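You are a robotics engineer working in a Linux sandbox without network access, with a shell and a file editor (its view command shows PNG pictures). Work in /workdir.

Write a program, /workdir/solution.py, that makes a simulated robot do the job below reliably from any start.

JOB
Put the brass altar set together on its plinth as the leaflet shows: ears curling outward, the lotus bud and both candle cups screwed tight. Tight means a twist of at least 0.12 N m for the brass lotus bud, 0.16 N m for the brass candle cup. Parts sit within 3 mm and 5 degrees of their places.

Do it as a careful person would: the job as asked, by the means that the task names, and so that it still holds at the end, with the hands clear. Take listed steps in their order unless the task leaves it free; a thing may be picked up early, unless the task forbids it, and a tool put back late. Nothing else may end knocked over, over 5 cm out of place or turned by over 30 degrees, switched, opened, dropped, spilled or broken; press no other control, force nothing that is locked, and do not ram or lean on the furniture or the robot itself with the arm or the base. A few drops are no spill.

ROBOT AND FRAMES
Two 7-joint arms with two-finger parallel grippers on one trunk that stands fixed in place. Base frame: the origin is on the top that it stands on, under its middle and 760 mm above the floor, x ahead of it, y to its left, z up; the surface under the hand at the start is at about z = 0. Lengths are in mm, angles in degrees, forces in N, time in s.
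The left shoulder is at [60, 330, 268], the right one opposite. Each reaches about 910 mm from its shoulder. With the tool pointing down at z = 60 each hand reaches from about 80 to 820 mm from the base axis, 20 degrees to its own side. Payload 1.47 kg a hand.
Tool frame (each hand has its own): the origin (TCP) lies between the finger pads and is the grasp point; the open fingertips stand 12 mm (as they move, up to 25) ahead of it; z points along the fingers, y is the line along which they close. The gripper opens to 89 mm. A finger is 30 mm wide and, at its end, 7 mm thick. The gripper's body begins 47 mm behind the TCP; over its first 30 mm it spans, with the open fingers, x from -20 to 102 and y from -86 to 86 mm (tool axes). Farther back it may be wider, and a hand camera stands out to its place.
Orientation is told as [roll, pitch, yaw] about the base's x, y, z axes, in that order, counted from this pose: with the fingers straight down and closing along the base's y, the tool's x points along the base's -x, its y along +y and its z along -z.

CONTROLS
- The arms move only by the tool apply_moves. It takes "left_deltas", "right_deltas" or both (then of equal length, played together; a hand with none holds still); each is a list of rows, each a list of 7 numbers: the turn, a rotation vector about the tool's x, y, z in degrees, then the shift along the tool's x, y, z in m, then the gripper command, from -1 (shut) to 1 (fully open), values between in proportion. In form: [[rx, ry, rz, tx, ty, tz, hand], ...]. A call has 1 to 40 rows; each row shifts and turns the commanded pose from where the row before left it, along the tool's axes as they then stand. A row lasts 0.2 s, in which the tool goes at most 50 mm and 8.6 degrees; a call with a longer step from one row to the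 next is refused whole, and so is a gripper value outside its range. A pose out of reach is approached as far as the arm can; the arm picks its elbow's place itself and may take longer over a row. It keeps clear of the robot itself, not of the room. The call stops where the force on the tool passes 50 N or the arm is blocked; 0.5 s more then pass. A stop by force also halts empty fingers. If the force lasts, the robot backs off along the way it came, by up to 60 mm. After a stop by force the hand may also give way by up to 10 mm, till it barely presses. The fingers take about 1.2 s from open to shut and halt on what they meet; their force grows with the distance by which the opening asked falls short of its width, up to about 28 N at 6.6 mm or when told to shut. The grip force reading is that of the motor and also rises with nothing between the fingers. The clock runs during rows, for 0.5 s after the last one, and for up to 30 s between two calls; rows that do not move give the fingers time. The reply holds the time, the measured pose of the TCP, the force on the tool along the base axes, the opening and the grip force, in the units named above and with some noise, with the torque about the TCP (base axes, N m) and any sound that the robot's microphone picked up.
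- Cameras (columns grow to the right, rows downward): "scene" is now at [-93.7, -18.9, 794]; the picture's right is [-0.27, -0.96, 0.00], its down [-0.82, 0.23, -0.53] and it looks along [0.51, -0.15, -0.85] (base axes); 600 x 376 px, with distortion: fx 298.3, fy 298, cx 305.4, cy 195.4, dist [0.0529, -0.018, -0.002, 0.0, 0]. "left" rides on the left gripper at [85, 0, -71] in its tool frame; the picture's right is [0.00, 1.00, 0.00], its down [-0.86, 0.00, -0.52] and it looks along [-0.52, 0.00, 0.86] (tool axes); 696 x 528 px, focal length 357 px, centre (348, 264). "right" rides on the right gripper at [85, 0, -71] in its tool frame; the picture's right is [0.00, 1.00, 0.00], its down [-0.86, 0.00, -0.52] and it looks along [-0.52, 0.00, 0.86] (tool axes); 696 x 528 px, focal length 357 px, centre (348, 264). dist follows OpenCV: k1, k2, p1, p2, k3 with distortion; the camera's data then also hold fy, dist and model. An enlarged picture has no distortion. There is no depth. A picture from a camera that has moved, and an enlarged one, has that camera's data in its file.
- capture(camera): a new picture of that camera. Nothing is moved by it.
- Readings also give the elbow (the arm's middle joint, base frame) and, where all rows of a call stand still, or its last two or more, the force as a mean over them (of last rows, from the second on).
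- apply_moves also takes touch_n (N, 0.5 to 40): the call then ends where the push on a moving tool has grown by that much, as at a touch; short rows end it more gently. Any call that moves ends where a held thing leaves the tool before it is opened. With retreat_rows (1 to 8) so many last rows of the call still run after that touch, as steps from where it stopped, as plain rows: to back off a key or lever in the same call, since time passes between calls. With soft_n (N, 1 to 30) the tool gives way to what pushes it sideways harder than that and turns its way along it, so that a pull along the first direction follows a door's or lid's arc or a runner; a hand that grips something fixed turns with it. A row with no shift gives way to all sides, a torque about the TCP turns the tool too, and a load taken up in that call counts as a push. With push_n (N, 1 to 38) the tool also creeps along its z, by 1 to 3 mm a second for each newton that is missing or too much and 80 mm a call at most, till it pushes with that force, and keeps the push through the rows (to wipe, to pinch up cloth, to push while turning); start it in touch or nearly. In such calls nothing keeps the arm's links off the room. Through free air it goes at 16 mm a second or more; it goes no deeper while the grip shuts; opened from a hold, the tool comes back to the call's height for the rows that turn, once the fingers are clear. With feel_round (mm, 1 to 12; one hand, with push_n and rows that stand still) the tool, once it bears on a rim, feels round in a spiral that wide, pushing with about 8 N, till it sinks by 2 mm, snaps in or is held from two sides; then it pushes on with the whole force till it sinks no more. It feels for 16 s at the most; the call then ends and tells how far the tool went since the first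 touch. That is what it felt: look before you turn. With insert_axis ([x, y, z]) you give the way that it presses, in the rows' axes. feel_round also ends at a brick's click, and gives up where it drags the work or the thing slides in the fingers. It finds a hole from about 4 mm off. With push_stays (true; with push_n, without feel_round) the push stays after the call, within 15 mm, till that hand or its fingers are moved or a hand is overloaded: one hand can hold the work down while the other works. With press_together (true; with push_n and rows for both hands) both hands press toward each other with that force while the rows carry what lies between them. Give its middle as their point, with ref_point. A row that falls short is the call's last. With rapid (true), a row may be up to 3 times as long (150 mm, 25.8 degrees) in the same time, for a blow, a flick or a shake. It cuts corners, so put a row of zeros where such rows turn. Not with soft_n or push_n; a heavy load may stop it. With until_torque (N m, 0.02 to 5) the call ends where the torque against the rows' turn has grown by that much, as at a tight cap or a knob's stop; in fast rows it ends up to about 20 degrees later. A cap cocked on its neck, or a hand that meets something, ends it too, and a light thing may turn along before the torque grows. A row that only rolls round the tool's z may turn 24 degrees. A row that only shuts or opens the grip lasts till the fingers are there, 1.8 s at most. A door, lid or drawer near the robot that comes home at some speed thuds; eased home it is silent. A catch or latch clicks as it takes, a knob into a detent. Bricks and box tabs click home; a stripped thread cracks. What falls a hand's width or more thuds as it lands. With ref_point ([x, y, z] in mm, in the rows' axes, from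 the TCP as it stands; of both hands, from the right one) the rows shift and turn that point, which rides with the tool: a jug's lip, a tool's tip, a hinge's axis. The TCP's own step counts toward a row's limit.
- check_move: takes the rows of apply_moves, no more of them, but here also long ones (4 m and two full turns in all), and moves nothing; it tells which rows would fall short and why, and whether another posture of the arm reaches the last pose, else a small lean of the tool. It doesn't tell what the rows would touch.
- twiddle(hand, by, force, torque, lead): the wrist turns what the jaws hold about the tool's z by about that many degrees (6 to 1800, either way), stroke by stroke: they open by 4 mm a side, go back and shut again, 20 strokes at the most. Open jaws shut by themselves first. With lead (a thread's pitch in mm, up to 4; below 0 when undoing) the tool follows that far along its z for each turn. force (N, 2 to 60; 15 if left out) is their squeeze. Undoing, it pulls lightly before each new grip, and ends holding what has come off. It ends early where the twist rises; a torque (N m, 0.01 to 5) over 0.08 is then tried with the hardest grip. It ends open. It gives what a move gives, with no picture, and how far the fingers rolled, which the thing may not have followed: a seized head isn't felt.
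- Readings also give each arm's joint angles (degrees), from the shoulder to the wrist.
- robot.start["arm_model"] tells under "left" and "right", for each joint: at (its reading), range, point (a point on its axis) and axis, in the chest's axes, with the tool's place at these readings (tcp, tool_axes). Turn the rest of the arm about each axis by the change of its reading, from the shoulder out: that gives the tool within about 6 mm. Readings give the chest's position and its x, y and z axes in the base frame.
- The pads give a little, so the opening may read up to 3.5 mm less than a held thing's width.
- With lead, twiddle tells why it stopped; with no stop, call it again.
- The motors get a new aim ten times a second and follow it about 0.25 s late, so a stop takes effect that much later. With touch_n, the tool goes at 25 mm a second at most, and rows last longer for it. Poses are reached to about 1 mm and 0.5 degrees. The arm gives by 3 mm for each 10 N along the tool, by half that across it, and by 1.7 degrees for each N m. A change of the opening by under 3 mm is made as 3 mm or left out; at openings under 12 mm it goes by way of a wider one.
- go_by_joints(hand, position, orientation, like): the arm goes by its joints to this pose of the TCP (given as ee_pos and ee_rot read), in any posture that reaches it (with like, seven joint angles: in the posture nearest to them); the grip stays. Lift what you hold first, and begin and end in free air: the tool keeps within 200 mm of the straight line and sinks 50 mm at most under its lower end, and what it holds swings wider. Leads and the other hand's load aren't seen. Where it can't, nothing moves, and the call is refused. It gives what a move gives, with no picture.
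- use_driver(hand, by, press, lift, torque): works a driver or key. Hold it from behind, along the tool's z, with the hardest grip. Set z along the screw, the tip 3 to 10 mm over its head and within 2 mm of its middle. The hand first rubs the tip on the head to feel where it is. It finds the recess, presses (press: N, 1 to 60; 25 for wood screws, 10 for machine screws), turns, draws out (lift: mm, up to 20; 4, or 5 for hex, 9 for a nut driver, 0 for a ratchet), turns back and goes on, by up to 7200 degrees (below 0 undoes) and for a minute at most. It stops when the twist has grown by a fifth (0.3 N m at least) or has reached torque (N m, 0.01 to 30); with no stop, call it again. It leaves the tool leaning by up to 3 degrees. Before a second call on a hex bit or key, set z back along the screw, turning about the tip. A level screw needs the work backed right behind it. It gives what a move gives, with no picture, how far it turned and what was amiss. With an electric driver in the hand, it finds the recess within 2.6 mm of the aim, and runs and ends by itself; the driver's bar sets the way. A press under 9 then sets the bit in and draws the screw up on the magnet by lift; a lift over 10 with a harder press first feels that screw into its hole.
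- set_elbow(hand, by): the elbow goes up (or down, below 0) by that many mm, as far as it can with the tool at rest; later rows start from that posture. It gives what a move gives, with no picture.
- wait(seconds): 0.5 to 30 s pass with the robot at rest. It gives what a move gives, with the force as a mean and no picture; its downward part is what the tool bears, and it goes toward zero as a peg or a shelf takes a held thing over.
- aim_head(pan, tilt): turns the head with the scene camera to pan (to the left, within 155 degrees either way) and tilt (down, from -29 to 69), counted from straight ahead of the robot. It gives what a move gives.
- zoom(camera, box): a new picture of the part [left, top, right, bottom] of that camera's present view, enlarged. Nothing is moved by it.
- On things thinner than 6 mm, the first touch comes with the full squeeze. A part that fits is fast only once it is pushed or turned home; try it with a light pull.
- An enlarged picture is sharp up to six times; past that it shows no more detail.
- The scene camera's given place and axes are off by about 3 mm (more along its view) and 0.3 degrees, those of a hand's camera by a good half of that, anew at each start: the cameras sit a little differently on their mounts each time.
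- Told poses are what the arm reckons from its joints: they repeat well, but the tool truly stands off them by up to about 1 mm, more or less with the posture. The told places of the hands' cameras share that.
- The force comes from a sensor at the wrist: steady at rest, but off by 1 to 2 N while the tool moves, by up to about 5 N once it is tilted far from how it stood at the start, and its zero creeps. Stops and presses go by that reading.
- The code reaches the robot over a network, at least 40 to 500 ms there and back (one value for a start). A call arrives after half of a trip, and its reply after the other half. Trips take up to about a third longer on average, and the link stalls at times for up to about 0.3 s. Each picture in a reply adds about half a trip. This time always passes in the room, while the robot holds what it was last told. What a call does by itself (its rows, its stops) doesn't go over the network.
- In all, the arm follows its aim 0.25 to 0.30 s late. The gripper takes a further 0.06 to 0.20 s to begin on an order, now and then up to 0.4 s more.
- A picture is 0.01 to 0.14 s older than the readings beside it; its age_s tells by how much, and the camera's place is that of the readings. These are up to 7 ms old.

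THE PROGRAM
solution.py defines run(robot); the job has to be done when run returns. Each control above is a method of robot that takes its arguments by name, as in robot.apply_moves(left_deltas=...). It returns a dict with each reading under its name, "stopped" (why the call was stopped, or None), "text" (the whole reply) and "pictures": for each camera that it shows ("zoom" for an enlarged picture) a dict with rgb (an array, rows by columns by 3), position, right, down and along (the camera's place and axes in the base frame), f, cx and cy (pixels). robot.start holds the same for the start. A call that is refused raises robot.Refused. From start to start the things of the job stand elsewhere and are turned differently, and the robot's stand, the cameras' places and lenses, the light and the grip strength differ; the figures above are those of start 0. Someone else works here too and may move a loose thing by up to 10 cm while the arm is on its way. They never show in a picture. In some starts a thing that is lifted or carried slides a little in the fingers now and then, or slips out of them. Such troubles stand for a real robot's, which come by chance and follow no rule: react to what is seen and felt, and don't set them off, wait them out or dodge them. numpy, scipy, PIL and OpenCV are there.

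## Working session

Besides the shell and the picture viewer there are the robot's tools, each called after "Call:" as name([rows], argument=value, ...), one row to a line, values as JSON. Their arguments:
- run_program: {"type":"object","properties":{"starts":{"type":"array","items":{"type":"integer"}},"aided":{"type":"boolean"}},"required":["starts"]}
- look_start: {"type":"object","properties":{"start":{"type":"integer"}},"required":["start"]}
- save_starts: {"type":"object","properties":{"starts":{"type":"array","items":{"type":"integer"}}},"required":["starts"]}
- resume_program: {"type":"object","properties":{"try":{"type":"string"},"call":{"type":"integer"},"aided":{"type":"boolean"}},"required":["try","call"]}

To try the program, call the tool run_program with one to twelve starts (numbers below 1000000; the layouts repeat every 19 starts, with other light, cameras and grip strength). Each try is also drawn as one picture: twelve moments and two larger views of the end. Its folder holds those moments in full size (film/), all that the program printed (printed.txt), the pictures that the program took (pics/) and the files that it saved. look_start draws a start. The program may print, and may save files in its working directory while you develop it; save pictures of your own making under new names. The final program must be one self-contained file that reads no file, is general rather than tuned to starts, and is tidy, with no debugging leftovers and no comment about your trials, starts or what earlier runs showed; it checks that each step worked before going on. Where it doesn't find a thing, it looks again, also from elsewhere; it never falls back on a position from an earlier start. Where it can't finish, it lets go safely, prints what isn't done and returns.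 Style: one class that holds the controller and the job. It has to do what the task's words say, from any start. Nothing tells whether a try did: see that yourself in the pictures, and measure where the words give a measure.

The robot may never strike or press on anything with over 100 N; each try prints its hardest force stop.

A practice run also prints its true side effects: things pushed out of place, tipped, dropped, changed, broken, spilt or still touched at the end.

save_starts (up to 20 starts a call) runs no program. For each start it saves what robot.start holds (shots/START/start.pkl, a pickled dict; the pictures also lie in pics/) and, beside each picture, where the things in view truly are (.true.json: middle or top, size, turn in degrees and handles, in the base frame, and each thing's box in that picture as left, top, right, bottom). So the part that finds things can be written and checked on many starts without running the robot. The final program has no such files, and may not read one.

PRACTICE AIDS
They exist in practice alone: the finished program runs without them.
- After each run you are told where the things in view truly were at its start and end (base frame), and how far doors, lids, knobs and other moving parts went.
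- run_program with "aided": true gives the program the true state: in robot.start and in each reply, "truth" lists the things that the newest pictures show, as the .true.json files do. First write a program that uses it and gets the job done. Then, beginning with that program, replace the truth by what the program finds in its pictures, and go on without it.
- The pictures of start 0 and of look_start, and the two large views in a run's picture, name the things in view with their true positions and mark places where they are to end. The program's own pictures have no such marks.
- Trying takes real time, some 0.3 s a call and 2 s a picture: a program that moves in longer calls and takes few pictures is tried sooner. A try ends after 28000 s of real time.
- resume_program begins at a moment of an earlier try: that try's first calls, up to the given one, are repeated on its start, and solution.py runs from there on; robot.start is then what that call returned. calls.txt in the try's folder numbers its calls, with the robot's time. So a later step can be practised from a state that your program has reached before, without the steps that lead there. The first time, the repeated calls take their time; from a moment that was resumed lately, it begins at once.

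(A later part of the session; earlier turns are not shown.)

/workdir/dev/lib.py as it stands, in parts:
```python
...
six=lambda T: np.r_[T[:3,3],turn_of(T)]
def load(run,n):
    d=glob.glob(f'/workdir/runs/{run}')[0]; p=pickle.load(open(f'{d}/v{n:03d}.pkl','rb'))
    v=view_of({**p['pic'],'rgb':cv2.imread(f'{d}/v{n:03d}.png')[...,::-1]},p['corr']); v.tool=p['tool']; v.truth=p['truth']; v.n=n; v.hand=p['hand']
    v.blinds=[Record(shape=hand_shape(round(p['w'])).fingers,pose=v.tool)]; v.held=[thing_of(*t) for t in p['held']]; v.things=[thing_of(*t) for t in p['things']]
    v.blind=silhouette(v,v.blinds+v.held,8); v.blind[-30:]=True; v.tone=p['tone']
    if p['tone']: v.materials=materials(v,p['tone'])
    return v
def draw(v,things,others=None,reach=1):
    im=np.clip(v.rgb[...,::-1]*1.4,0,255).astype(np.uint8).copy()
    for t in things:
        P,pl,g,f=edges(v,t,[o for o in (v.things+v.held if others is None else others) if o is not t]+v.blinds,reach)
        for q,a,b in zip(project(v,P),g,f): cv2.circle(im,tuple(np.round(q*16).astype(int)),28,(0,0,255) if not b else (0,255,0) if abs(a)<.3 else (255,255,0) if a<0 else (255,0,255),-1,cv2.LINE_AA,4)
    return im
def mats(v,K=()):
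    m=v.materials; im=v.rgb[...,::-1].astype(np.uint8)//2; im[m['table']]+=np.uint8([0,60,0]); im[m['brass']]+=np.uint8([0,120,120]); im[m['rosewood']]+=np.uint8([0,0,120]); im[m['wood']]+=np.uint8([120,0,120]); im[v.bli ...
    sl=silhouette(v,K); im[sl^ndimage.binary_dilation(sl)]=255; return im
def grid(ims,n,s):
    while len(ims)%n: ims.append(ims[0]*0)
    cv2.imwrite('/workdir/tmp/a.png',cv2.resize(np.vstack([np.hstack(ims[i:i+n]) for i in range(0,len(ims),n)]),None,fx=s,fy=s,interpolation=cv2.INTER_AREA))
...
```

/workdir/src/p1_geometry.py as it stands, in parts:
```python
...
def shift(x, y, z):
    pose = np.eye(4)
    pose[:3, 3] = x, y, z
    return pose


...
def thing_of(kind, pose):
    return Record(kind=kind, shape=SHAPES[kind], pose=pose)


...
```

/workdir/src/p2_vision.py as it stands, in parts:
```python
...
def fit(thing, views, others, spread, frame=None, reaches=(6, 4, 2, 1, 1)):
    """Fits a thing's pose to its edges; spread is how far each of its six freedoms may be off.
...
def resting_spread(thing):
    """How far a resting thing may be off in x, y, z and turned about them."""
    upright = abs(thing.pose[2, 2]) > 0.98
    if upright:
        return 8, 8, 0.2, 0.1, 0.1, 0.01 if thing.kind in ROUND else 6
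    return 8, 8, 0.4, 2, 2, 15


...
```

```bash
cd /workdir; free -m; ls runs/019_start35; cat runs/019_start35/printed.txt; tail -5 runs/019_start35/log.txt | cut -c1-250; tail -3 runs/019_start35/calls.txt; python3 dev/sum.py runs/019_start22 runs/019_start23 runs/019_start21
```

```text
               total        used        free      shared  buff/cache   available
Mem:            3984         363        2880          13         975        3620
Swap:              0           0           0
calls.txt
film
film.png
log.txt
pics
printed.txt
solution.py
survey_0.pkl
v001.pkl
v001.png
v002.pkl
v002.png
v003.pkl
v003.png
v004.pkl
v004.png
v005.pkl
v005.png
v006.pkl
v006.png
v007.pkl
v007.png
v008.pkl
v008.png
v009.pkl
v009.png
v010.pkl
v010.png
v011.pkl
v011.png
    look 9 #22
   #23 t=31.8 go_by0 r p 419.4 -330.4 420.1 r -0.2 -0.1 179.9 F -0.2 -0.1 0.4 Tz -0.01 w 88.7 g 0 q 0 -20 0 105 0 95 0
    look 10 #24
   #25 t=34.1 go_by0 r p 239.5 -641.8 420.3 r -0.1 0.0 119.9 F -0.2 -0.3 0.2 Tz -0.02 w 88.7 g 0 q -61 -20 1 105 0 95 0
    look 11 #26
24 31.9 s capture
25 34.1 s go_by_joints
26 34.2 s capture
== runs/019_start22
 [ #None] >survey 0 real=0
 [second ear #207]  HELD ear 50 d [-1.69 -0.16 2.02] -0.0 ('err', array([ 0.97, -0.2 , -1.52]), 'tilt', 0, 0)
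 [second ear #207] >show_ear real=849
 [second ear #211]  fit show_ear ear [-1] m=0.50 n=40 sw=0.00 d= [-38.77 0.01 8.63] [ -0.01 -28.76 0. ]
 [second ear #211]  fit show_ear ear [-1] m=0.00 n=24 sw=0.00 d= [0. 0. 0.] [-0. -0. 0.]
 [second ear #226] >show_ear real=906
 [second ear #230]  fit show_ear ear [-1] m=0.39 n=38 sw=0.00 d= [-28.95 -0. 7.4 ] [ 0. -19.42 -0.01]
 [second ear #230]  fit show_ear ear [-1] m=0.00 n=25 sw=0.00 d= [0. 0. 0.] [0. 0. 0.]
 [lid #252]  !! mount no lid is in sight
 [lid #253] >survey 1 real=990
 [lid #277] >look_at_seat lid real=1034
 [lid #281]  fit look_at_seat lid [72] m=0.09 n=86 sw=0.00 d= [-0.4 2.18 0.09] [ 0.24 -0.1 0.02]
 [lid #291]  !! mount no lid is in sight
 [lid #292] >survey 2 real=1077
 [lid #326] >look_at_seat lid real=1153
 [lid #330]  fit look_at_seat lid [91] m=0.51 n=77 sw=0.00 d= [ 6.87 2.66 -10.34] [ 0.67 -0.39 -0. ]
 [lid #340]  !! mount no lid is in sight
 [lid #341] >survey 3 real=1200
 [lid #367] >look_at_seat lid real=1262
 [lid #371]  fit look_at_seat lid [106] m=0.49 n=80 sw=0.00 d= [ 6.57 2.55 -9.98] [ 0.8 -0.19 -0.01]
 [lid #381]  !! mount no lid is in sight
 [lid #382] >survey 4 real=1313
 [lid #406] >look_at_seat lid real=1371
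 [lid #410]  fit look_at_seat lid [120] m=0.14 n=85 sw=0.00 d= [-0.17 1.95 0.13] [-0.18 -0.01 -0.02]
 [lid #420]  !! mount no lid is in sight
 twists [] 0
== runs/019_start23
 [ #422] >survey 0 real=0
 [first ear #146]  #146 t=280.7 apply9 r p 196.5 171.6 324.9 F 0.0 -0.2 0.4 Tz -0.01 w 69.5 g 0 q 71 8 4 91 -1 81 30 right hand out of reach, approached as far as the arm can: row 1 (row 1: the arm would meet the other arm; short by 20.0 mm and 0.0
 [first ear #146]  !! examine the arm fell short of a pose
 [first ear #146]  !! mount the arm fell short of a pose
 [first ear #147] >survey 1 real=638
 [first ear #171] >look_at_seat first ear real=680
 [first ear #175]  fit look_at_seat ear [46] m=0.05 n=78 sw=0.00 d= [-1.72 0.58 -3.58] [-0.38 -0.51 -0.03]
 [second ear #211]  fit measure ear [52] m=0.49 n=86 sw=0.00 d= [-1.23 -1.64 -0.28] [-0.01 -0.04 -1.53]
 [second ear #211] >search block real=766
 [second ear #212]  #212 t=419.3 apply27 r p 205.8 176.9 213.9 F 0.1 -0.3 0.8 Tz -0.01 w 18.1 g 0 q 75 12 -1 105 0 63 -83 right hand out of reach, approached as far as the arm can: row 9 (row 9: the arm would meet the other arm; short by 7.0 mm and 
 [second ear #212]  !! search the arm fell short of a pose
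 [second ear #212]  !! examine the arm fell short of a pose
 [second ear #212]  !! mount the arm fell short of a pose
 [second ear #213]  #213 t=420.7 apply7 r p 205.1 174.9 247.8 F 0.1 -0.4 0.8 Tz -0.02 w 18.1 g 0 q 74 10 0 102 0 68 -83 right hand out of reach, approached as far as the arm can: row 2 (row 2: the arm would meet the other arm; short by 13.0 mm and 0
 [second ear #213] >survey 2 real=770
 [second ear #215]  #215 t=423.7 apply5 r p 205.1 174.9 247.6 F 0.1 -0.4 0.8 Tz -0.01 w 88.0 g 0 q 74 10 0 102 0 68 -83 right hand out of reach, approached as far as the arm can: row 1 (row 1: the arm would meet the other arm; short by 38.0 mm and 0
 [second ear #216]  #216 t=427.9 apply6 r p 205.1 174.9 247.6 F 0.0 -0.4 0.9 Tz -0.01 w 88.0 g 0 q 74 10 0 102 0 68 -83 right hand out of reach, approached as far as the arm can: row 1 (row 1: the arm would meet the other arm; short by 21.0 mm and 0
 [second ear #216]  !! survey the arm fell short of a pose
 [second ear #217]  #217 t=429.1 apply6 r p 205.1 174.9 247.5 F 0.0 -0.3 0.7 Tz -0.01 w 88.0 g 0 q 74 10 0 102 0 68 -83 right hand out of reach, approached as far as the arm can: row 1 (row 1: the arm would meet the other arm; short by 21.0 mm and 0
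 [second ear #217] >survey 3 real=779
 [second ear #219]  #219 t=431.5 apply5 r p 205.1 174.9 247.6 F 0.0 -0.4 0.8 Tz -0.01 w 88.0 g 0 q 74 10 0 102 0 68 -83 right hand out of reach, approached as far as the arm can: row 1 (row 1: the arm would meet the other arm; short by 38.0 mm and 0
 [second ear #220]  #220 t=432.7 apply6 r p 205.1 174.9 247.6 F 0.1 -0.2 0.7 Tz -0.02 w 88.0 g 0 q 74 10 0 102 0 68 -83 right hand out of reach, approached as far as the arm can: row 1 (row 1: the arm would meet the other arm; short by 21.0 mm and 0
 [second ear #220]  !! survey the arm fell short of a pose
 [second ear #221]  #221 t=433.8 apply6 r p 205.1 174.9 247.5 F 0.0 -0.3 0.8 Tz -0.02 w 88.0 g 0 q 74 10 0 102 0 68 -83 right hand out of reach, approached as far as the arm can: row 1 (row 1: the arm would meet the other arm; short by 21.0 mm and 0
 [second ear #221] >survey 4 real=783
 [second ear #223]  #223 t=436.2 apply5 r p 205.1 174.9 247.6 F 0.1 -0.3 0.7 Tz -0.02 w 88.0 g 0 q 74 10 0 102 0 68 -83 right hand out of reach, approached as far as the arm can: row 1 (row 1: the arm would meet the other arm; short by 38.0 mm and 0
 [second ear #224]  #224 t=437.3 apply6 r p 205.1 174.9 247.6 F 0.1 -0.3 0.7 Tz -0.02 w 88.0 g 0 q 74 10 0 102 0 68 -83 right hand out of reach, approached as far as the arm can: row 1 (row 1: the arm would meet the other arm; short by 21.0 mm and 0
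 [second ear #224]  !! survey the arm fell short of a pose
 [second ear #225]  #225 t=438.5 apply6 r p 205.1 174.9 247.6 F 0.1 -0.2 0.7 Tz -0.01 w 88.0 g 0 q 74 10 0 102 0 68 -83 right hand out of reach, approached as far as the arm can: row 1 (row 1: the arm would meet the other arm; short by 21.0 mm and 0
 [second ear #226]  #226 t=439.8 apply6 r p 205.1 174.9 247.5 F 0.2 -0.3 0.8 Tz -0.02 w 88.0 g 0 q 74 10 0 102 0 68 -83 right hand out of reach, approached as far as the arm can: row 1 (row 1: the arm would meet the other arm; short by 21.0 mm and 0
 twists [] 0
== runs/019_start21
 [ #226] >survey 0 real=0
 [first candlestick #53]  SLID candlestick [-1.17 -0.02 3.1 ] tilt 1
 [first candlestick #55]  HELD candlestick 21 d [-2.1 -0.15 3.22] -0.7 ('err', array([ 0.56, -1.13, -0.35]), 'tilt', 1, 1)
 [second candlestick #80]  #80 t=169.9 apply5 r p 212.5 -64.6 220.5 F 0.2 0.3 0.1 Tz -0.01 w 0.0 g 15 q 36 -34 21 147 12 66 94 STOP 5 (right hand): the held thing left the tool
 [second candlestick #80]  MOVED brass candlestick [214.0, -64.0, 83.0] [91.0, -145.0, 20.0] yaw -95.0 -51.0 tilt 99
 [second candlestick #80]  !! examine the candlestick slipped out of the fingers
 [second candlestick #80]  !! hover the candlestick slipped out of the fingers
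 [second candlestick #80]  !! insert the candlestick slipped out of the fingers
 [second candlestick #80]  !! mount the candlestick slipped out of the fingers
 [second candlestick #82] >survey 1 real=510
 [second candlestick #106] >look_at_seat second candlestick real=570
 [second candlestick #110]  fit look_at_seat candlestick [35] m=0.28 n=183 sw=0.00 d= [-4.79 -1.97 0.12] [-0.42 1.71 0.08]
 [second candlestick #117]  #117 t=266.8 apply20 touch_n=5 r p 43.8 -176.6 51.6 F -1.0 -0.3 -1.0 Tz -0.04 w 36.0 g 0 q 174 4 -7 171 -45 69 176 right hand out of reach, approached as far as the arm can: row 17 (row 17: joint 1, 7 at its end (1 is at the shou
 [second candlestick #119]  #119 t=269.0 apply6 touch_n=4 r p 44.0 -175.6 47.9 F -0.9 -0.4 -1.0 Tz -0.03 w 35.6 g 0 q 174 5 -8 171 -46 68 176 right hand out of reach, approached as far as the arm can: row 2 (row 2: joint 1, 7 at its end (1 is at the shoulde
 [second candlestick #120]  #120 t=270.6 apply4 touch_n=4 r p 43.0 -175.3 42.6 F -0.9 -0.3 -1.1 Tz -0.04 w 35.6 g 0 q 173 7 -8 170 -46 67 176 right hand out of reach, approached as far as the arm can: row 3 (row 3: joint 1, 7 at its end (1 is at the shoulde
 [second candlestick #121]  #121 t=271.9 apply3 touch_n=4 r p 42.7 -175.2 39.1 F -0.9 -0.4 -1.0 Tz -0.03 w 35.6 g 0 q 173 8 -8 170 -47 66 176 right hand out of reach, approached as far as the arm can: row 2 (row 2: joint 1, 7 at its end (1 is at the shoulde
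 [second candlestick #123]  #123 t=274.8 apply2 touch_n=4 r p 44.3 -175.5 35.0 F -0.8 -0.4 -1.2 Tz -0.01 w 36.0 g 0 q 172 9 -8 170 -47 65 176 right hand out of reach, approached as far as the arm can: row 1 (row 1: joint 1, 7 at its end (1 is at the shoulde
 [second candlestick #126]  #126 t=280.9 apply8 r p 44.3 -175.4 186.0 F -0.7 -0.2 -1.5 Tz -0.04 w 0.0 g 23 q 158 -40 17 173 -31 97 142 STOP 6 (right hand): the held thing left the tool
 [second candlestick #126]  !! set_down the candlestick slipped out of the fingers
 [second candlestick #126]  !! mount the candlestick slipped out of the fingers
 [second candlestick #128] >survey 2 real=632
 [second candlestick #162] >look_at_seat second candlestick real=705
 [second candlestick #166]  fit look_at_seat candlestick [53] m=0.24 n=172 sw=0.00 d= [2.5 1.38 0.86] [ 0.74 -0.89 -0.01]
 [second candlestick #180]  #180 t=405.2 apply40 r p 20.5 -177.0 243.6 F -0.5 0.0 -3.4 Tz 0.05 w 23.7 g 28 q 111 -30 8 144 -8 104 -16 right hand out of reach, approached as far as the arm can: row 2 (row 2: the arm would meet the robot's body; short by 6.0 
 [second candlestick #181]  #181 t=406.4 apply11 r p 20.5 -177.0 243.6 F -0.4 0.0 -3.5 Tz 0.04 w 23.7 g 28 q 111 -30 8 144 -8 104 -16 right hand out of reach, approached as far as the arm can: row 1 (row 1: the arm would meet the robot's body; short by 14.0
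 [second candlestick #181]  !! set_down the arm fell short of a pose
 [second candlestick #181]  !! mount the arm fell short of a pose
 [second candlestick #182]  #182 t=407.7 apply40 r p 20.5 -177.0 243.6 F -0.5 0.0 -3.5 Tz 0.05 w 23.7 g 28 q 111 -30 8 144 -8 104 -16 right hand out of reach, approached as far as the arm can: row 1 (row 1: the arm would meet the robot's body; short by 9.0 
 [second candlestick #183]  !! set_down the arm fell short of a pose
 [second candlestick #186]  #186 t=420.2 apply6 r p 103.9 -235.6 243.4 F -0.2 0.0 0.0 Tz 0.02 w 35.6 g 0 q 103 -44 0 154 -14 111 -18 right hand out of reach, approached as far as the arm can: row 4 (row 4: the arm would meet the robot's body; short by 17.0 
 [second candlestick #187] >survey 3 real=768
 [second candlestick #213] >look_at_seat second candlestick real=821
 [second candlestick #217]  fit look_at_seat candlestick [67] m=0.28 n=186 sw=0.00 d= [-5.38 -1.49 0.97] [-0.54 2.52 0. ]
 [second candlestick #232]  HELD candlestick 70 d [-1.59 -0.1 2.75] -1.9 ('err', array([-0.24, 0.39, 0.26]), 'tilt', 1, 2)
 [first ear #301]  HELD ear 84 d [-2.17 0.03 1.29] 0.0 ('err', array([ 2.34, -0.08, -2.24]), 'tilt', 1, 1)
 [first ear #301] >show_ear real=1023
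 [first ear #305]  fit show_ear ear [-1] m=0.62 n=40 sw=0.00 d= [-1.58 -0.02 -4.63] [ 0.02 -0.71 -0.01]
 [lid #358]  !! mount no lid is in sight
 [lid #359] >survey 4 real=1193
 [lid #383] >look_at_seat lid real=1250
 [lid #387]  fit look_at_seat lid [108] m=0.18 n=160 sw=0.00 d= [-1.52 0.43 -0.82] [ 0.1 0.02 -0.01]
 [lid #391]  identify pan -> pan [109] m=0.41 n=237 sw=0.00 tilt=0 mid [ 253.7 -286.61 7.58] was [ 256. -286. 7.5]
 [lid #391] >search pan real=1279
 [lid #395]  identify pan -> lid [111] m=0.42 n=229 sw=0.00 tilt=144 mid [ 259.78 -281.76 18.77] was [ 254. -286. 7.5]
 [lid #395] >search pan real=1290
 [lid #399]  identify pan -> pan [113] m=0.40 n=233 sw=0.00 tilt=0 mid [ 253.9 -286.3 7.62] was [ 254. -286. 7.5]
 [lid #399] >search pan real=1302
 [lid #401]  !! examine the pan cannot be made out
 [lid #401]  !! mount the pan cannot be made out
 twists [] 0
```

```bash
cd /workdir && python3 dev/sum.py runs/019_start25 runs/019_start27 runs/019_start28 runs/019_start29 runs/019_start30 runs/019_start31 runs/019_start33 | grep -v '!! \(mount\|insert\|hover\)' | cut -c1-200
```

```text
== runs/019_start25
 [ #None] >survey 0 real=0
 [first candlestick #52]  SLID candlestick [0.46 0.95 5.2 ] tilt 1
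 [first candlestick #55]  HELD candlestick 21 d [-0.1 1.63 6.44] 0.2 ('err', array([ 0.92, -0.26, -0.95]), 'tilt', 1, 1)
 [censer #108]  SLID censer [ 0.31 -0.2 7.3 ] tilt 0
 [censer #111]  HELD censer 31 d [-0.16 -0.21 6.85] 0.4 ('err', array([-0.17, 0.14, -0.58]), 'tilt', 0, 1)
 [first ear #138]  HELD ear 36 d [-2.47 -0.2 2.29] -0.0 ('err', array([ 1.4 , 0.42, -2.65]), 'tilt', 0, 0)
 [first ear #138] >show_ear real=621
 [first ear #139]  SLID ear [-0.26 0.85 3.63] tilt 1
 [first ear #140]  HELD ear 37 d [ 1.27 -0.05 1.72] 0.0 ('err', array([ 0.03, 0.52, -0.61]), 'tilt', 1, 0)
 [first ear #158] >show_ear real=669
 [first ear #176] >show_ear real=714
 [first ear #183]  SLID ear [ 0.37 -0.15 3.17] tilt 2
 [first ear #185]  HELD ear 50 d [0.35 0.02 4.12] 0.0 ('err', array([ 0.81, 0.34, -2.04]), 'tilt', 2, 1)
 [first ear #185] >show_ear real=739
 [first ear #186]  SLID ear [ 0.41 -0.34 4.23] tilt 3
 [first ear #187]  HELD ear 51 d [ 2.26 -0.02 2.81] 0.0 ('err', array([-1.04, 0.02, -0.63]), 'tilt', 3, 1)
 [first ear #190]  HELD ear 52 d [-2.6 -0.03 1.37] -0.0 ('err', array([ 0.93, 0.04, -2.34]), 'tilt', 3, 3)
 [first ear #205] >show_ear real=792
 [first ear #226] >show_ear real=841
 [first ear #252] >survey 1 real=911
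 [first ear #276] >look_at_seat first ear real=956
 [first ear #280]  fit look_at_seat ear [77] m=0.10 n=100 sw=0.00 d= [ 0.25 -0.3 -0.72] [-0.15 -0.08 -0.07]
 [second ear #317]  SLID ear [-0.13 -0.06 3.2 ] tilt 1
 [second ear #320]  HELD ear 86 d [-2.12 0.01 5.97] -0.0 ('err', array([ 1.34, 0.28, -2.21]), 'tilt', 1, 0)
 [second ear #320] >show_ear real=1080
 [bud #377]  !! set_down the bud slipped out of the fingers
 [bud #378]  MOVED brass lotus bud [564.0, -149.0, 18.0] [577.0, -72.0, 12.0] yaw -93.0 -103.0 tilt 90
 [bud #380] >survey 2 real=1255
 [bud #414]  !! survey the plinth is not in sight
 [bud #415] >survey 3 real=1320
 [bud #441]  !! survey the plinth is not in sight
 [bud #442] >survey 4 real=1370
 [bud #466] >look_at_seat bud real=1417
 [bud #470]  fit look_at_seat bud [135] m=0.37 n=145 sw=0.00 d= [-0.43 4.11 3.98] [-0.53 -0.72 0.03]
 [bud #485]  #485 t=943.1 apply18 r p 527.5 -71.3 328.2 F -0.8 -0.3 -0.7 Tz 0.05 w 0.0 g 23 q 39 1 6 110 -48 67 97 heard: thud STOP 4 (right hand): the held thing left the tool
 [bud #485]  MOVED brass lotus bud [578.0, -72.0, 312.0] [545.0, -54.0, 22.0] yaw -103.0 -179.0 tilt 47
 [bud #485]  !! set_down the bud slipped out of the fingers
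 [bud #486]  MOVED brass lotus bud [545.0, -54.0, 22.0] [1270.0, -101.0, -701.0] yaw -179.0 -114.0 tilt 130
 [bud #487]  MOVED brass lotus bud [1270.0, -101.0, -701.0] [1962.0, -100.0, -748.0] yaw -114.0 139.0 tilt 90
 twists [] 0
== runs/019_start27
 [ #488] >survey 0 real=0
 [second cup #505]  #505 t=1031.2 apply3 r p 253.6 -289.7 95.1 F 0.0 -0.5 -0.3 Tz 0.01 w 0.0 g 10 q 36 -35 28 178 -33 58 136 STOP 3 (right hand): the held thing left the tool
 [second cup #505]  MOVED brass candle cup [262.0, -303.0, 35.0] [209.0, -209.0, 21.0] yaw -148.0 -108.0 tilt 7
 [second cup #505]  !! set_down the cup slipped out of the fingers
 [second cup #507] >survey 1 real=1678
 [second cup #531] >look_at_seat second cup real=1727
 [second cup #535]  fit look_at_seat cup [92] m=0.19 n=145 sw=0.00 d= [ 0.06 -1.27 3.97] [ 0.22 -0.19 -0.01]
 twists [0.08, 0.22, 0.13, 0.27, 0.15, 0.27] 23
== runs/019_start28
 [ #646] >survey 0 real=0
 [second ear #159]  #159 t=316.4 apply9 r p 218.6 141.4 220.2 F 0.1 -0.1 0.0 Tz 0.0 w 6.0 g 28 q 51 6 21 112 -2 63 -49 right hand out of reach, approached as far as the arm can: row 6 (row 6: the arm 
 [second ear #160]  SLID ear [ 0.03 -0.25 7.54] tilt 2
 [second ear #162]  HELD ear 41 d [ 1.06 -0.16 6.82] 0.0 ('err', array([-1.49, 0.34, 0.48]), 'tilt', 2, 0)
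 [second ear #162] >show_ear real=681
 [second ear #166]  fit show_ear ear [-1] m=0.88 n=42 sw=0.00 d= [ 6.12 -0.18 0.42] [ 0.19 2.73 -0.07]
 [second ear #168]  HELD ear 43 d [-2.65 -0.01 1.33] -0.0 ('err', array([ 0.62, 0.44, -1.32]), 'tilt', 2, 2)
 [second ear #180] >show_ear real=726
 [second ear #184]  fit show_ear ear [-1] m=0.81 n=43 sw=0.00 d= [ 6.29 -0.18 -0.38] [ 0.18 0.02 -0.08]
 [second ear #201]  #201 t=398.6 apply3 push_n=5 feel_round=2 r p 430.7 -131.6 137.5 F 0.2 -0.5 1.4 Tz 0.0 w 6.0 g 27 q 39 -2 -10 135 -4 47 -99 the right tool went since the first touch: [0.3, -0.4, -
 [lid #212]  fit reach_for lid [53] m=0.03 n=195 sw=0.00 d= [-2.56 -1.14 0.18] [0. 0. 0.]
 [lid #215]  identify lid -> lid [54] m=0.00 n=234 sw=0.00 tilt=0 mid [ 203.94 -329.18 22.25] was [ 203.94 -329.18 22.32]
 [lid #215] >search lid real=807
 [lid #219]  identify lid -> lid [56] m=0.54 n=194 sw=0.00 tilt=0 mid [ 274.81 -322.98 22.73] was [ 276. -324. -7.25]
 [lid #219] >search lid real=818
 [lid #244]  #244 t=492.9 apply13 l p 224.7 -171.1 317.9 F 0.7 -0.6 -0.5 Tz 0.01 w 88.9 g 0 q 68 10 4 90 -1 80 -63 left hand out of reach, approached as far as the arm can: row 1 (row 1: the arm would
 [lid #245] >survey 1 real=866
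 [lid #269] >look_at_seat lid real=905
 [lid #273]  fit look_at_seat lid [75] m=0.11 n=170 sw=0.00 d= [2.2 1.34 4.45] [ 0.16 -0.14 -0.01]
 [lid #284] >survey 2 real=941
 [lid #318] >look_at_seat lid real=997
 [lid #322]  fit look_at_seat lid [94] m=0.14 n=170 sw=0.00 d= [2.34 0.91 4.16] [ 0.09 -0.06 -0.01]
 [lid #341]  HELD lid 98 d [0. 0. 0.] 0.0 ('err', array([1.06, 0.32, 0.55]), 'tilt', 1, 0)
 [bud #390]  #390 t=777.5 apply3 l p 148.5 -23.9 83.9 F 0.2 -0.1 -0.4 Tz 0.03 w 0.0 g 11 q 74 11 6 128 -10 64 -13 STOP 3 (left hand): the held thing left the tool
 [bud #390]  MOVED brass lotus bud [150.0, -18.0, 35.0] [116.0, 65.0, 13.0] yaw 170.0 138.0 tilt 114
 [bud #390]  !! set_down the bud slipped out of the fingers
 [bud #391]  MOVED brass lotus bud [116.0, 65.0, 13.0] [112.0, 77.0, 12.0] yaw 138.0 143.0 tilt 90
 [bud #392] >survey 3 real=1181
 [bud #418] >look_at_seat bud real=1232
 [bud #422]  fit look_at_seat bud [117] m=0.00 n=134 sw=0.00 d= [0. 0. 0.] [-0. 0. -0.]
 [bud #437]  HELD bud 120 d [-0.06 -0.37 2.63] 0.0 ('err', array([0.28, 0.74, 0.84]), 'tilt', 90, 91)
 [bud #490] >survey 4 real=1442
 [bud #514] >look_at_seat bud real=1493
 [bud #518]  fit look_at_seat bud [139] m=0.88 n=152 sw=0.00 d= [-0.68 -0.62 4.31] [-0.34 0.06 0.03]
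 [bud #518] >return_to bud real=1508
 [second pan #638]  SLID pan [-1.07 0.09 6.6 ] tilt 0
 [second pan #640]  HELD pan 149 d [ 0.17 -0.33 5.71] 0.8 ('err', array([-0.11, 0.19, 0.84]), 'tilt', 0, 1)
 twists [0.09, 0.22, 0.13, 0.26, 0.14, 0.32] 23
== runs/019_start29
 [ #864] >survey 0 real=0
 [bud #202]  MOVED brass lotus bud [156.0, -129.0, 13.0] [184.0, -79.0, 12.0] yaw -65.0 179.0 tilt 90
 [bud #204]  fit reach_for bud [49] m=0.00 n=219 sw=0.00 d= [0. 0. 0.] [ 0. 0. -0.]
 [bud #207]  identify bud -> bud [50] m=0.00 n=218 sw=0.00 tilt=0 mid [ 156.76 -128.69 19.55] was [ 156.76 -128.69 12.45]
 [bud #207] >search bud real=799
 twists [0.11, 0.21, 0.14, 0.26, 0.09, 0.3] 24
== runs/019_start30
 [ #614] >survey 0 real=0
 [censer #110]  SLID censer [ 0.27 -0.53 3. ] tilt 0
 [censer #125]  HELD censer 34 d [ 0.1 -0.14 2.82] 0.2 ('err', array([ 0.19, -0.29, 0.16]), 'tilt', 0, 0)
 [lid #200] >survey 1 real=770
 [lid #224] >look_at_seat lid real=814
 [lid #228]  fit look_at_seat lid [59] m=0.10 n=160 sw=0.00 d= [ 0.35 -0.28 -2.28] [0.01 0.03 0.01]
 [lid #241] >survey 2 real=854
 [lid #275] >look_at_seat lid real=909
 [lid #279]  fit look_at_seat lid [78] m=0.09 n=160 sw=0.00 d= [ 0.84 -0.05 -1.91] [-0.07 -0.09 0. ]
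 [second pan #459]  identify pan -> lid [97] m=0.51 n=252 sw=0.00 tilt=147 mid [ 664.13 -353.21 18.45] was [ 660. -360. 7.5]
 [second pan #459] >search pan real=1463
 [second pan #463]  identify pan -> lid [99] m=0.51 n=275 sw=0.00 tilt=0 mid [ 660.31 -359.05 22.01] was [ 660. -360. 7.5]
 [second pan #463] >search pan real=1473
 [second pan #467]  identify pan -> lid [101] m=0.47 n=249 sw=0.00 tilt=146 mid [ 663.13 -364.76 18.39] was [ 660. -358. 7.5]
 [second pan #467] >search pan real=1485
 [second pan #469]  !! examine the pan cannot be made out
 [second pan #470] >survey 3 real=1492
 [second pan #496] >look_at_seat second pan real=1546
 [second pan #500]  fit look_at_seat pan [114] m=0.10 n=182 sw=0.00 d= [7.08 1.02 2.15] [-0.04 0.87 -0. ]
 twists [0.05, 0.11, 0.2, 0.17, 0.24, 0.14, 0.28] 24
== runs/019_start31
 [ #731] >survey 0 real=0
 [second ear #176]  fit reach_for ear [42] m=0.53 n=96 sw=0.00 d= [-0.43 -0.35 -0.03] [-0.01 0.01 0.47]
 [second ear #182]  SLID ear [-0.3 0.57 3.84] tilt 1
 [second ear #184]  HELD ear 44 d [-0.99 -0.22 5.75] -0.0 ('err', array([ 0.12, 0.03, -1.79]), 'tilt', 1, 0)
 [second ear #184] >show_ear real=750
 [first cup #438]  HELD cup 81 d [ 8.39 -0.2 10.61] 20.4 ('err', array([-2.69, 1.85, -4.91]), 'tilt', 2, 20)
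 [first cup #443]  MOVED brass candle cup [610.0, -422.0, 22.0] [607.0, -407.0, 20.0] yaw 11.0 19.0 tilt 0
 [first cup #446]  identify cup -> bud [82] m=0.13 n=180 sw=0.00 tilt=90 mid [ 625.54 -423.8 12.52] was [ 611.39 -427.34 20.05]
 [first cup #446] >search cup real=1519
 [first cup #448]  !! search the cup is not where it was
 [first cup #448]  !! examine the cup is not where it was
 [first cup #449] >survey 1 real=1527
 [first cup #473] >look_at_seat first cup real=1578
 [first cup #477]  fit look_at_seat cup [94] m=0.16 n=151 sw=0.00 d= [ 2.57 -3.82 5.77] [ 0.32 -0.16 0.01]
 twists [0.07, 0.21, 0.18, 0.26, 0.15, 0.25] 23
== runs/019_start33
 [ #669] >survey 0 real=0
 [second candlestick #85]  SLID candlestick [0.08 0.9 4.81] tilt 1
 [second candlestick #94]  HELD candlestick 29 d [-0.75 0.44 4.9 ] -0.2 ('err', array([-0.41, 0.23, 0.1 ]), 'tilt', 0, 1)
 [first ear #147]  SLID ear [-0.09 -0.91 3.99] tilt 1
 [first ear #149]  HELD ear 39 d [-0.58 -0.11 3.7 ] 0.0 ('err', array([ 0.04, -0.68, -0.13]), 'tilt', 1, 0)
 [first ear #149] >show_ear real=660
 [first ear #157]  SLID ear [0.05 0.3 8.34] tilt 3
 [first ear #159]  HELD ear 43 d [ 2.24 -0.02 7.14] 0.0 ('err', array([-1.74, -0.31, 0.73]), 'tilt', 3, 1)
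 [first ear #159] >show_ear real=687
 [first ear #163]  fit show_ear ear [-1] m=0.83 n=52 sw=0.00 d= [-1.73 -0.2 4.94] [ 0.2 2.66 -0.04]
 [first ear #165]  HELD ear 45 d [-2.41 0.07 1.57] -0.0 ('err', array([-0.04, 0.48, -0.81]), 'tilt', 3, 3)
 [first ear #180] >show_ear real=737
 [second ear #213]  HELD ear 57 d [-1.5 0.12 1.67] 0.0 ('err', array([ 1.28, 0.03, -2.2 ]), 'tilt', 0, 0)
 [second ear #213] >show_ear real=821
 [lid #238]  identify pan -> lid [63] m=0.05 n=190 sw=0.00 tilt=0 mid [ 184.17 -405.48 22.28] was [ 194. -420. 7.5]
 [lid #238] >search pan real=880
 [first cup #450]  HELD cup 93 d [2.75 0.02 2.89] 6.1 ('err', array([-0.55, 0.13, -1.22]), 'tilt', 0, 6)
 twists [0.11, 0.22, 0.15, 0.35, 0.16, 0.22] 23
```

```bash
cd /workdir/dev && cat > t.py <<'E'
from lib import *
ims=[]
for n in (109,111):
    v=load('019_start21',n); ims+= [np.clip(v.rgb[...,::-1],0,255).astype(np.uint8), mats(v)]
    print([t for t in v.truth if 'lid' in t['name']])
grid(ims,2,0.8)
E
python3 t.py; grep things ../runs/019_start21/log.txt | cut -c1-700
```

```text
[{'name': 'censer lid', 'centre': [256.0, -286.0, 23.0], 'size': [58.0, 58.0, 45.0], 'yaw': 51.0, 'tilt': 0, 'foot_top_z': [0.0, 45.0]}]
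[{'name': 'censer lid', 'centre': [256.0, -286.0, 23.0], 'size': [58.0, 58.0, 45.0], 'yaw': 51.0, 'tilt': 0, 'foot_top_z': [0.0, 45.0]}]
      things [('plinth', [399.0, -102.0, 16.0], 0), ('block', [152.0, 68.0, 11.0], 0), ('ear', [185.0, 52.0, 44.0], 0), ('ear', [127.0, 81.0, 44.0], 0), ('censer', [348.0, -234.0, 46.0], 0), ('candlestick', [296.0, -416.0, 61.0], 0), ('candlestick', [214.0, -64.0, 61.0], 0), ('pan', [566.0, -418.0, 8.0], 0), ('pan', [498.0, -308.0, 8.0], 0), ('cup', [416.0, -374.0, 13.0], 83), ('cup', [456.0, -434.0, 13.0], 83), ('lid', [256.0, -286.0, 22.0], 0), ('bud', [342.0, -358.0, 12.0], 90)] ['plinth']
      things [('plinth', [400.0, -101.0, 16.0], 0), ('candlestick', [485.0, -185.0, 86.0], 0), ('block', [152.0, 68.0, 11.0], 0), ('ear', [185.0, 52.0, 44.0], 0), ('ear', [127.0, 81.0, 44.0], 0), ('censer', [348.0, -234.0, 46.0], 0), ('candlestick', [90.0, -144.0, 19.0], 100), ('pan', [568.0, -416.0, 8.0], 0), ('pan', [500.0, -308.0, 8.0], 0), ('cup', [416.0, -374.0, 13.0], 83), ('cup', [456.0, -434.0, 13.0], 83), ('bud', [342.0, -358.0, 12.0], 90), ('lid', [256.0, -286.0, 22.0], 0)] ['plinth', 'first candlestick']
      things [('plinth', [400.0, -102.0, 16.0], 0), ('candlestick', [485.0, -187.0, 86.0], 0), ('block', [152.0, 68.0, 11.0], 0), ('ear', [185.0, 52.0, 44.0], 0), ('ear', [127.0, 81.0, 44.0], 0), ('censer', [348.0, -234.0, 46.0], 0), ('candlestick', [16.0, -188.0, 61.0], 0), ('pan', [566.0, -418.0, 8.0], 0), ('pan', [498.0, -308.0, 8.0], 0), ('cup', [456.0, -434.0, 13.0], 83), ('cup', [416.0, -374.0, 13.0], 83), ('bud', [342.0, -358.0, 12.0], 90), ('lid', [256.0, -286.0, 22.0], 0)] ['plinth', 'first candlestick']
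      things [('plinth', [400.0, -101.0, 16.0], 0), ('candlestick', [485.0, -186.0, 86.0], 0), ('block', [152.0, 68.0, 11.0], 0), ('ear', [185.0, 52.0, 44.0], 0), ('ear', [127.0, 81.0, 44.0], 0), ('censer', [348.0, -234.0, 46.0], 0), ('candlestick', [108.0, -242.0, 61.0], 0), ('pan', [568.0, -418.0, 8.0], 0), ('pan', [500.0, -308.0, 8.0], 0), ('cup', [416.0, -374.0, 13.0], 83), ('cup', [456.0, -434.0, 13.0], 83), ('bud', [342.0, -358.0, 12.0], 90), ('lid', [256.0, -286.0, 22.0], 0)] ['plinth', 'first candlestick']
      things [('plinth', [401.0, -101.0, 16.0], 0), ('candlestick', [486.0, -186.0, 86.0], 0), ('candlestick', [316.0, -16.0, 86.0], 0), ('censer', [401.0, -101.0, 71.0], 0), ('ear', [353.0, -54.0, 111.0], 0), ('ear', [449.0, -149.0, 111.0], 0), ('block', [152.0, 68.0, 11.0], 0), ('pan', [256.0, -286.0, 8.0], 0), ('pan', [500.0, -308.0, 8.0], 0), ('pan', [568.0, -418.0, 8.0], 0), ('cup', [416.0, -374.0, 13.0], 83), ('cup', [456.0, -434.0, 13.0], 83), ('bud', [342.0, -358.0, 12.0], 90)] ['plinth', 'first candlestick', 'second candlestick', 'censer', 'first ear', 'second ear']
```

View /workdir/tmp/a.png

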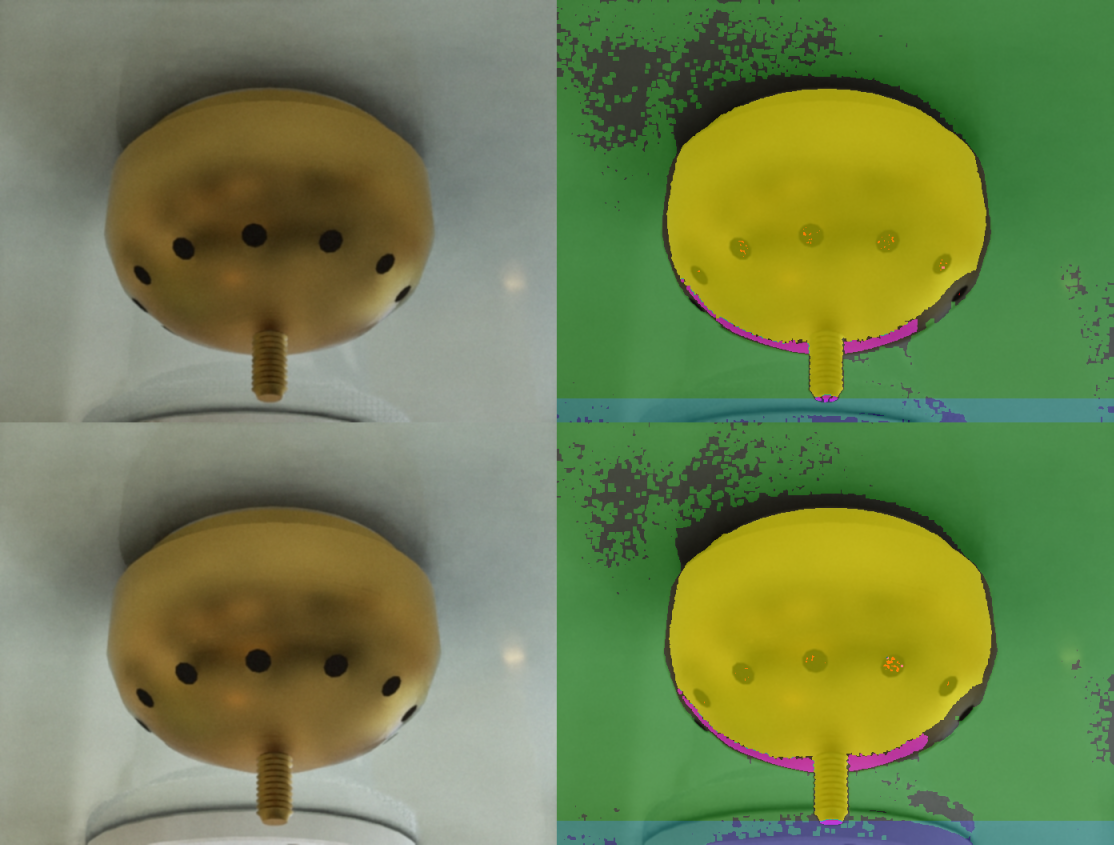

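```bash
cd /workdir/dev && grep -h "identify \(lid\|pan\)" ../runs/019_*/log.txt -H | sed 's/ \+/ /g; s/..\/runs\/019_//; s/log.txt: identify//; s/sw=0.00//' | cut -c1-100; cat > t.py <<'E'
from lib import *
ims=[]
for run,n,kind,at in (('019_start21',109,'lid',(256,-286,0)),('019_start30',97,'pan',(660,-359,0))):
    v=load(run,n); t=thing_of(kind,shift(*at)); r=fit(t,[v],[],resting_spread(t)); t.pose=r.pose; print(r.match,six(r.pose))
    ims+= [draw(v,[t],[])]
grid(ims,2,1)
E
python3 t.py
```

```text
start21/ lid -> pan [95] m=0.99 n=280  tilt=0 mid [ 254.6 -285.95 7.49] was [ 256. -286. 22.25]
start21/ pan -> pan [96] m=0.93 n=238  tilt=0 mid [ 564.38 -417.25 7.51] was [ 568. -418. 7.5]
start21/ pan -> pan [97] m=0.92 n=238  tilt=0 mid [ 496.55 -308.66 7.52] was [ 500. -308. 7.5]
start21/ pan -> pan [109] m=0.41 n=237  tilt=0 mid [ 253.7 -286.61 7.58] was [ 256. -286. 7.5]
start21/ pan -> lid [111] m=0.42 n=229  tilt=144 mid [ 259.78 -281.76 18.77] was [ 254. -286. 7.5]
start21/ pan -> pan [113] m=0.40 n=233  tilt=0 mid [ 253.9 -286.3 7.62] was [ 254. -286. 7.5]
start22/ lid -> pan [59] m=1.00 n=278  tilt=0 mid [ 87.49 -95.31 7.49] was [ 88. -96. 22.25]
start22/ pan -> pan [60] m=0.93 n=251  tilt=0 mid [ 468.72 -485.89 7.49] was [ 468. -486. 7.5]
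start22/ pan -> pan [61] m=0.93 n=247  tilt=0 mid [ 430.13 -384.85 7.47] was [ 430. -386. 7.5]
start22/ lid -> pan [73] m=1.00 n=277  tilt=0 mid [ 87.32 -95.33 7.5 ] was [ 88. -96. 22.25]
start22/ pan -> pan [74] m=0.93 n=261  tilt=0 mid [ 468.83 -485.7 7.48] was [ 468. -486. 7.5]
start22/ pan -> pan [75] m=0.93 n=260  tilt=0 mid [ 430.12 -385.05 7.51] was [ 430. -386. 7.5]
start22/ lid -> pan [92] m=0.99 n=277  tilt=0 mid [ 87.43 -95.24 7.5 ] was [ 88. -96. 22.25]
start22/ pan -> pan [93] m=0.93 n=261  tilt=0 mid [ 468.69 -485.9 7.48] was [ 468. -486. 7.5]
start22/ pan -> pan [94] m=0.94 n=260  tilt=0 mid [ 430.12 -384.57 7.47] was [ 430. -386. 7.5]
start22/ lid -> pan [107] m=0.99 n=277  tilt=0 mid [ 87.4 -95.13 7.49] was [ 88. -96. 22.25]
start22/ pan -> pan [108] m=0.93 n=261  tilt=0 mid [ 468.81 -486.07 7.5 ] was [ 468. -488. 7.5]
start22/ pan -> pan [109] m=0.93 n=260  tilt=0 mid [ 430.11 -385.26 7.5 ] was [ 430. -386. 7.5]
start22/ lid -> pan [121] m=1.00 n=277  tilt=0 mid [ 87.46 -95.21 7.5 ] was [ 88. -96. 22.25]
start22/ pan -> pan [122] m=0.93 n=261  tilt=0 mid [ 468.46 -485.8 7.48] was [ 468. -486. 7.5]
start22/ pan -> pan [123] m=0.93 n=261  tilt=0 mid [ 430.29 -384.52 7.47] was [ 430. -386. 7.5]
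start25/ lid -> lid [92] m=0.92 n=260  tilt=0 mid [ 513.41 -347.22 22.2 ] was [ 514. -348. 22.25]
start27/ pan -> lid [43] m=0.75 n=217  tilt=0 mid [ 198.25 -315.76 22.46] was [ 200. -314. 7.5]
start27/ lid -> lid [46] m=0.92 n=258  tilt=0 mid [ 298.07 -496.33 22.24] was [ 297.55 -496.43 22.26
start27/ pan -> pan [62] m=0.93 n=262  tilt=0 mid [ 512.67 -300.61 7.48] was [ 514. -300. 7.5]
start27/ pan -> pan [67] m=0.94 n=262  tilt=0 mid [ 520.17 -397.23 7.51] was [ 522. -396. 7.5]
start28/ lid -> lid [52] m=0.80 n=235  tilt=0 mid [ 203.94 -329.18 22.32] was [ 206. -328. 22.25]
start28/ lid -> lid [54] m=0.00 n=234  tilt=0 mid [ 203.94 -329.18 22.25] was [ 203.94 -329.18 22.32
start28/ lid -> lid [56] m=0.54 n=194  tilt=0 mid [ 274.81 -322.98 22.73] was [ 276. -324. -7.25]
start28/ lid -> lid [58] m=0.70 n=194  tilt=0 mid [ 275.3 -322.96 22.64] was [ 276. -324. -7.25]
start28/ lid -> pan [76] m=1.00 n=277  tilt=0 mid [ 276.67 -323.04 7.49] was [ 278. -324. 22.25]
start28/ pan -> pan [77] m=0.93 n=260  tilt=0 mid [ 524.99 -269.87 7.52] was [ 526. -270. 7.5]
start28/ pan -> pan [78] m=0.93 n=261  tilt=0 mid [ 556.47 -396.76 7.51] was [ 558. -396. 7.5]
start28/ pan -> pan [95] m=0.93 n=260  tilt=0 mid [ 525. -269.89 7.53] was [ 526. -270. 7.5]
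start28/ pan -> lid [96] m=0.77 n=227  tilt=0 mid [ 275.28 -322.75 22.64] was [ 276. -324. 7.5]
start28/ lid -> lid [99] m=0.89 n=261  tilt=0 mid [ 351.1 -329.14 22.26] was [ 350.11 -329.8 22.27]
start28/ pan -> pan [141] m=0.92 n=261  tilt=0 mid [ 525.57 -269.77 7.51] was [ 526. -270. 7.5]
start28/ pan -> pan [146] m=0.92 n=261  tilt=0 mid [ 556.56 -396.78 7.49] was [ 558. -396. 7.5]
start29/ lid -> lid [43] m=0.95 n=259  tilt=0 mid [ 262.41 -550.69 22.26] was [ 264. -550. 22.25]
start29/ pan -> pan [63] m=0.94 n=263  tilt=0 mid [ 580.79 -462.11 7.48] was [ 582. -462. 7.5]
start29/ pan -> pan [68] m=0.93 n=260  tilt=0 mid [ 535.38 -316.16 7.47] was [ 536. -316. 7.5]
start30/ lid -> pan [46] m=0.99 n=280  tilt=0 mid [ 190.74 -140.56 7.48] was [ 190. -140. 22.25]
start30/ pan -> pan [47] m=0.94 n=250  tilt=0 mid [ 572.65 -241.98 7.51] was [ 572. -242. 7.5]
start30/ pan -> pan [48] m=0.93 n=244  tilt=0 mid [ 659.01 -358.88 7.52] was [ 660. -360. 7.5]
start30/ lid -> pan [60] m=0.99 n=278  tilt=0 mid [ 190.92 -140.73 7.49] was [ 190. -140. 22.25]
start30/ pan -> pan [61] m=0.95 n=262  tilt=0 mid [ 572.53 -241.97 7.52] was [ 574. -242. 7.5]
start30/ pan -> pan [62] m=0.93 n=261  tilt=0 mid [ 659.23 -359.41 7.5 ] was [ 660. -360. 7.5]
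start30/ lid -> lid [79] m=1.00 n=285  tilt=0 mid [ 190.99 -140.46 22.23] was [ 190. -140. 22.25]
start30/ pan -> pan [92] m=0.94 n=261  tilt=0 mid [ 572.59 -241.87 7.5 ] was [ 572. -242. 7.5]
start30/ pan -> lid [97] m=0.51 n=252  tilt=147 mid [ 664.13 -353.21 18.45] was [ 660. -360. 7.5]
start30/ pan -> lid [99] m=0.51 n=275  tilt=0 mid [ 660.31 -359.05 22.01] was [ 660. -360. 7.5]
start30/ pan -> lid [101] m=0.47 n=249  tilt=146 mid [ 663.13 -364.76 18.39] was [ 660. -358. 7.5]
start30/ pan -> pan [115] m=0.94 n=261  tilt=0 mid [ 659.57 -359.05 7.47] was [ 660. -360. 7.5]
start31/ lid -> lid [50] m=0.78 n=236  tilt=0 mid [ 206.97 -282.9 22.32] was [ 208. -282. 22.25]
start31/ lid -> lid [53] m=0.92 n=258  tilt=0 mid [ 298.67 -497.05 22.27] was [ 297.45 -496.43 22.26
start31/ pan -> pan [69] m=0.93 n=262  tilt=0 mid [ 524.91 -295.91 7.51] was [ 524. -296. 7.5]
start31/ pan -> pan [74] m=0.93 n=261  tilt=0 mid [ 498.71 -464.51 7.52] was [ 498. -464. 7.5]
start33/ pan -> lid [63] m=0.05 n=190  tilt=0 mid [ 184.17 -405.48 22.28] was [ 194. -420. 7.5]
start33/ pan -> lid [65] m=1.00 n=280  tilt=0 mid [ 266.75 -433.61 22.23] was [ 266. -432. 7.5]
start33/ pan -> pan [81] m=0.92 n=262  tilt=0 mid [ 565.59 -412.07 7.48] was [ 566. -412. 7.5]
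start33/ pan -> pan [86] m=0.93 n=260  tilt=0 mid [ 524.33 -296.61 7.5 ] was [ 526. -296. 7.5]
0.3656387665198238 [ 252.39 -286.79    0.54    0.02    0.05    0.  ]
0.3939393939393939 [ 658.52 -359.06   -0.23   -0.     -0.04    0.  ]
```

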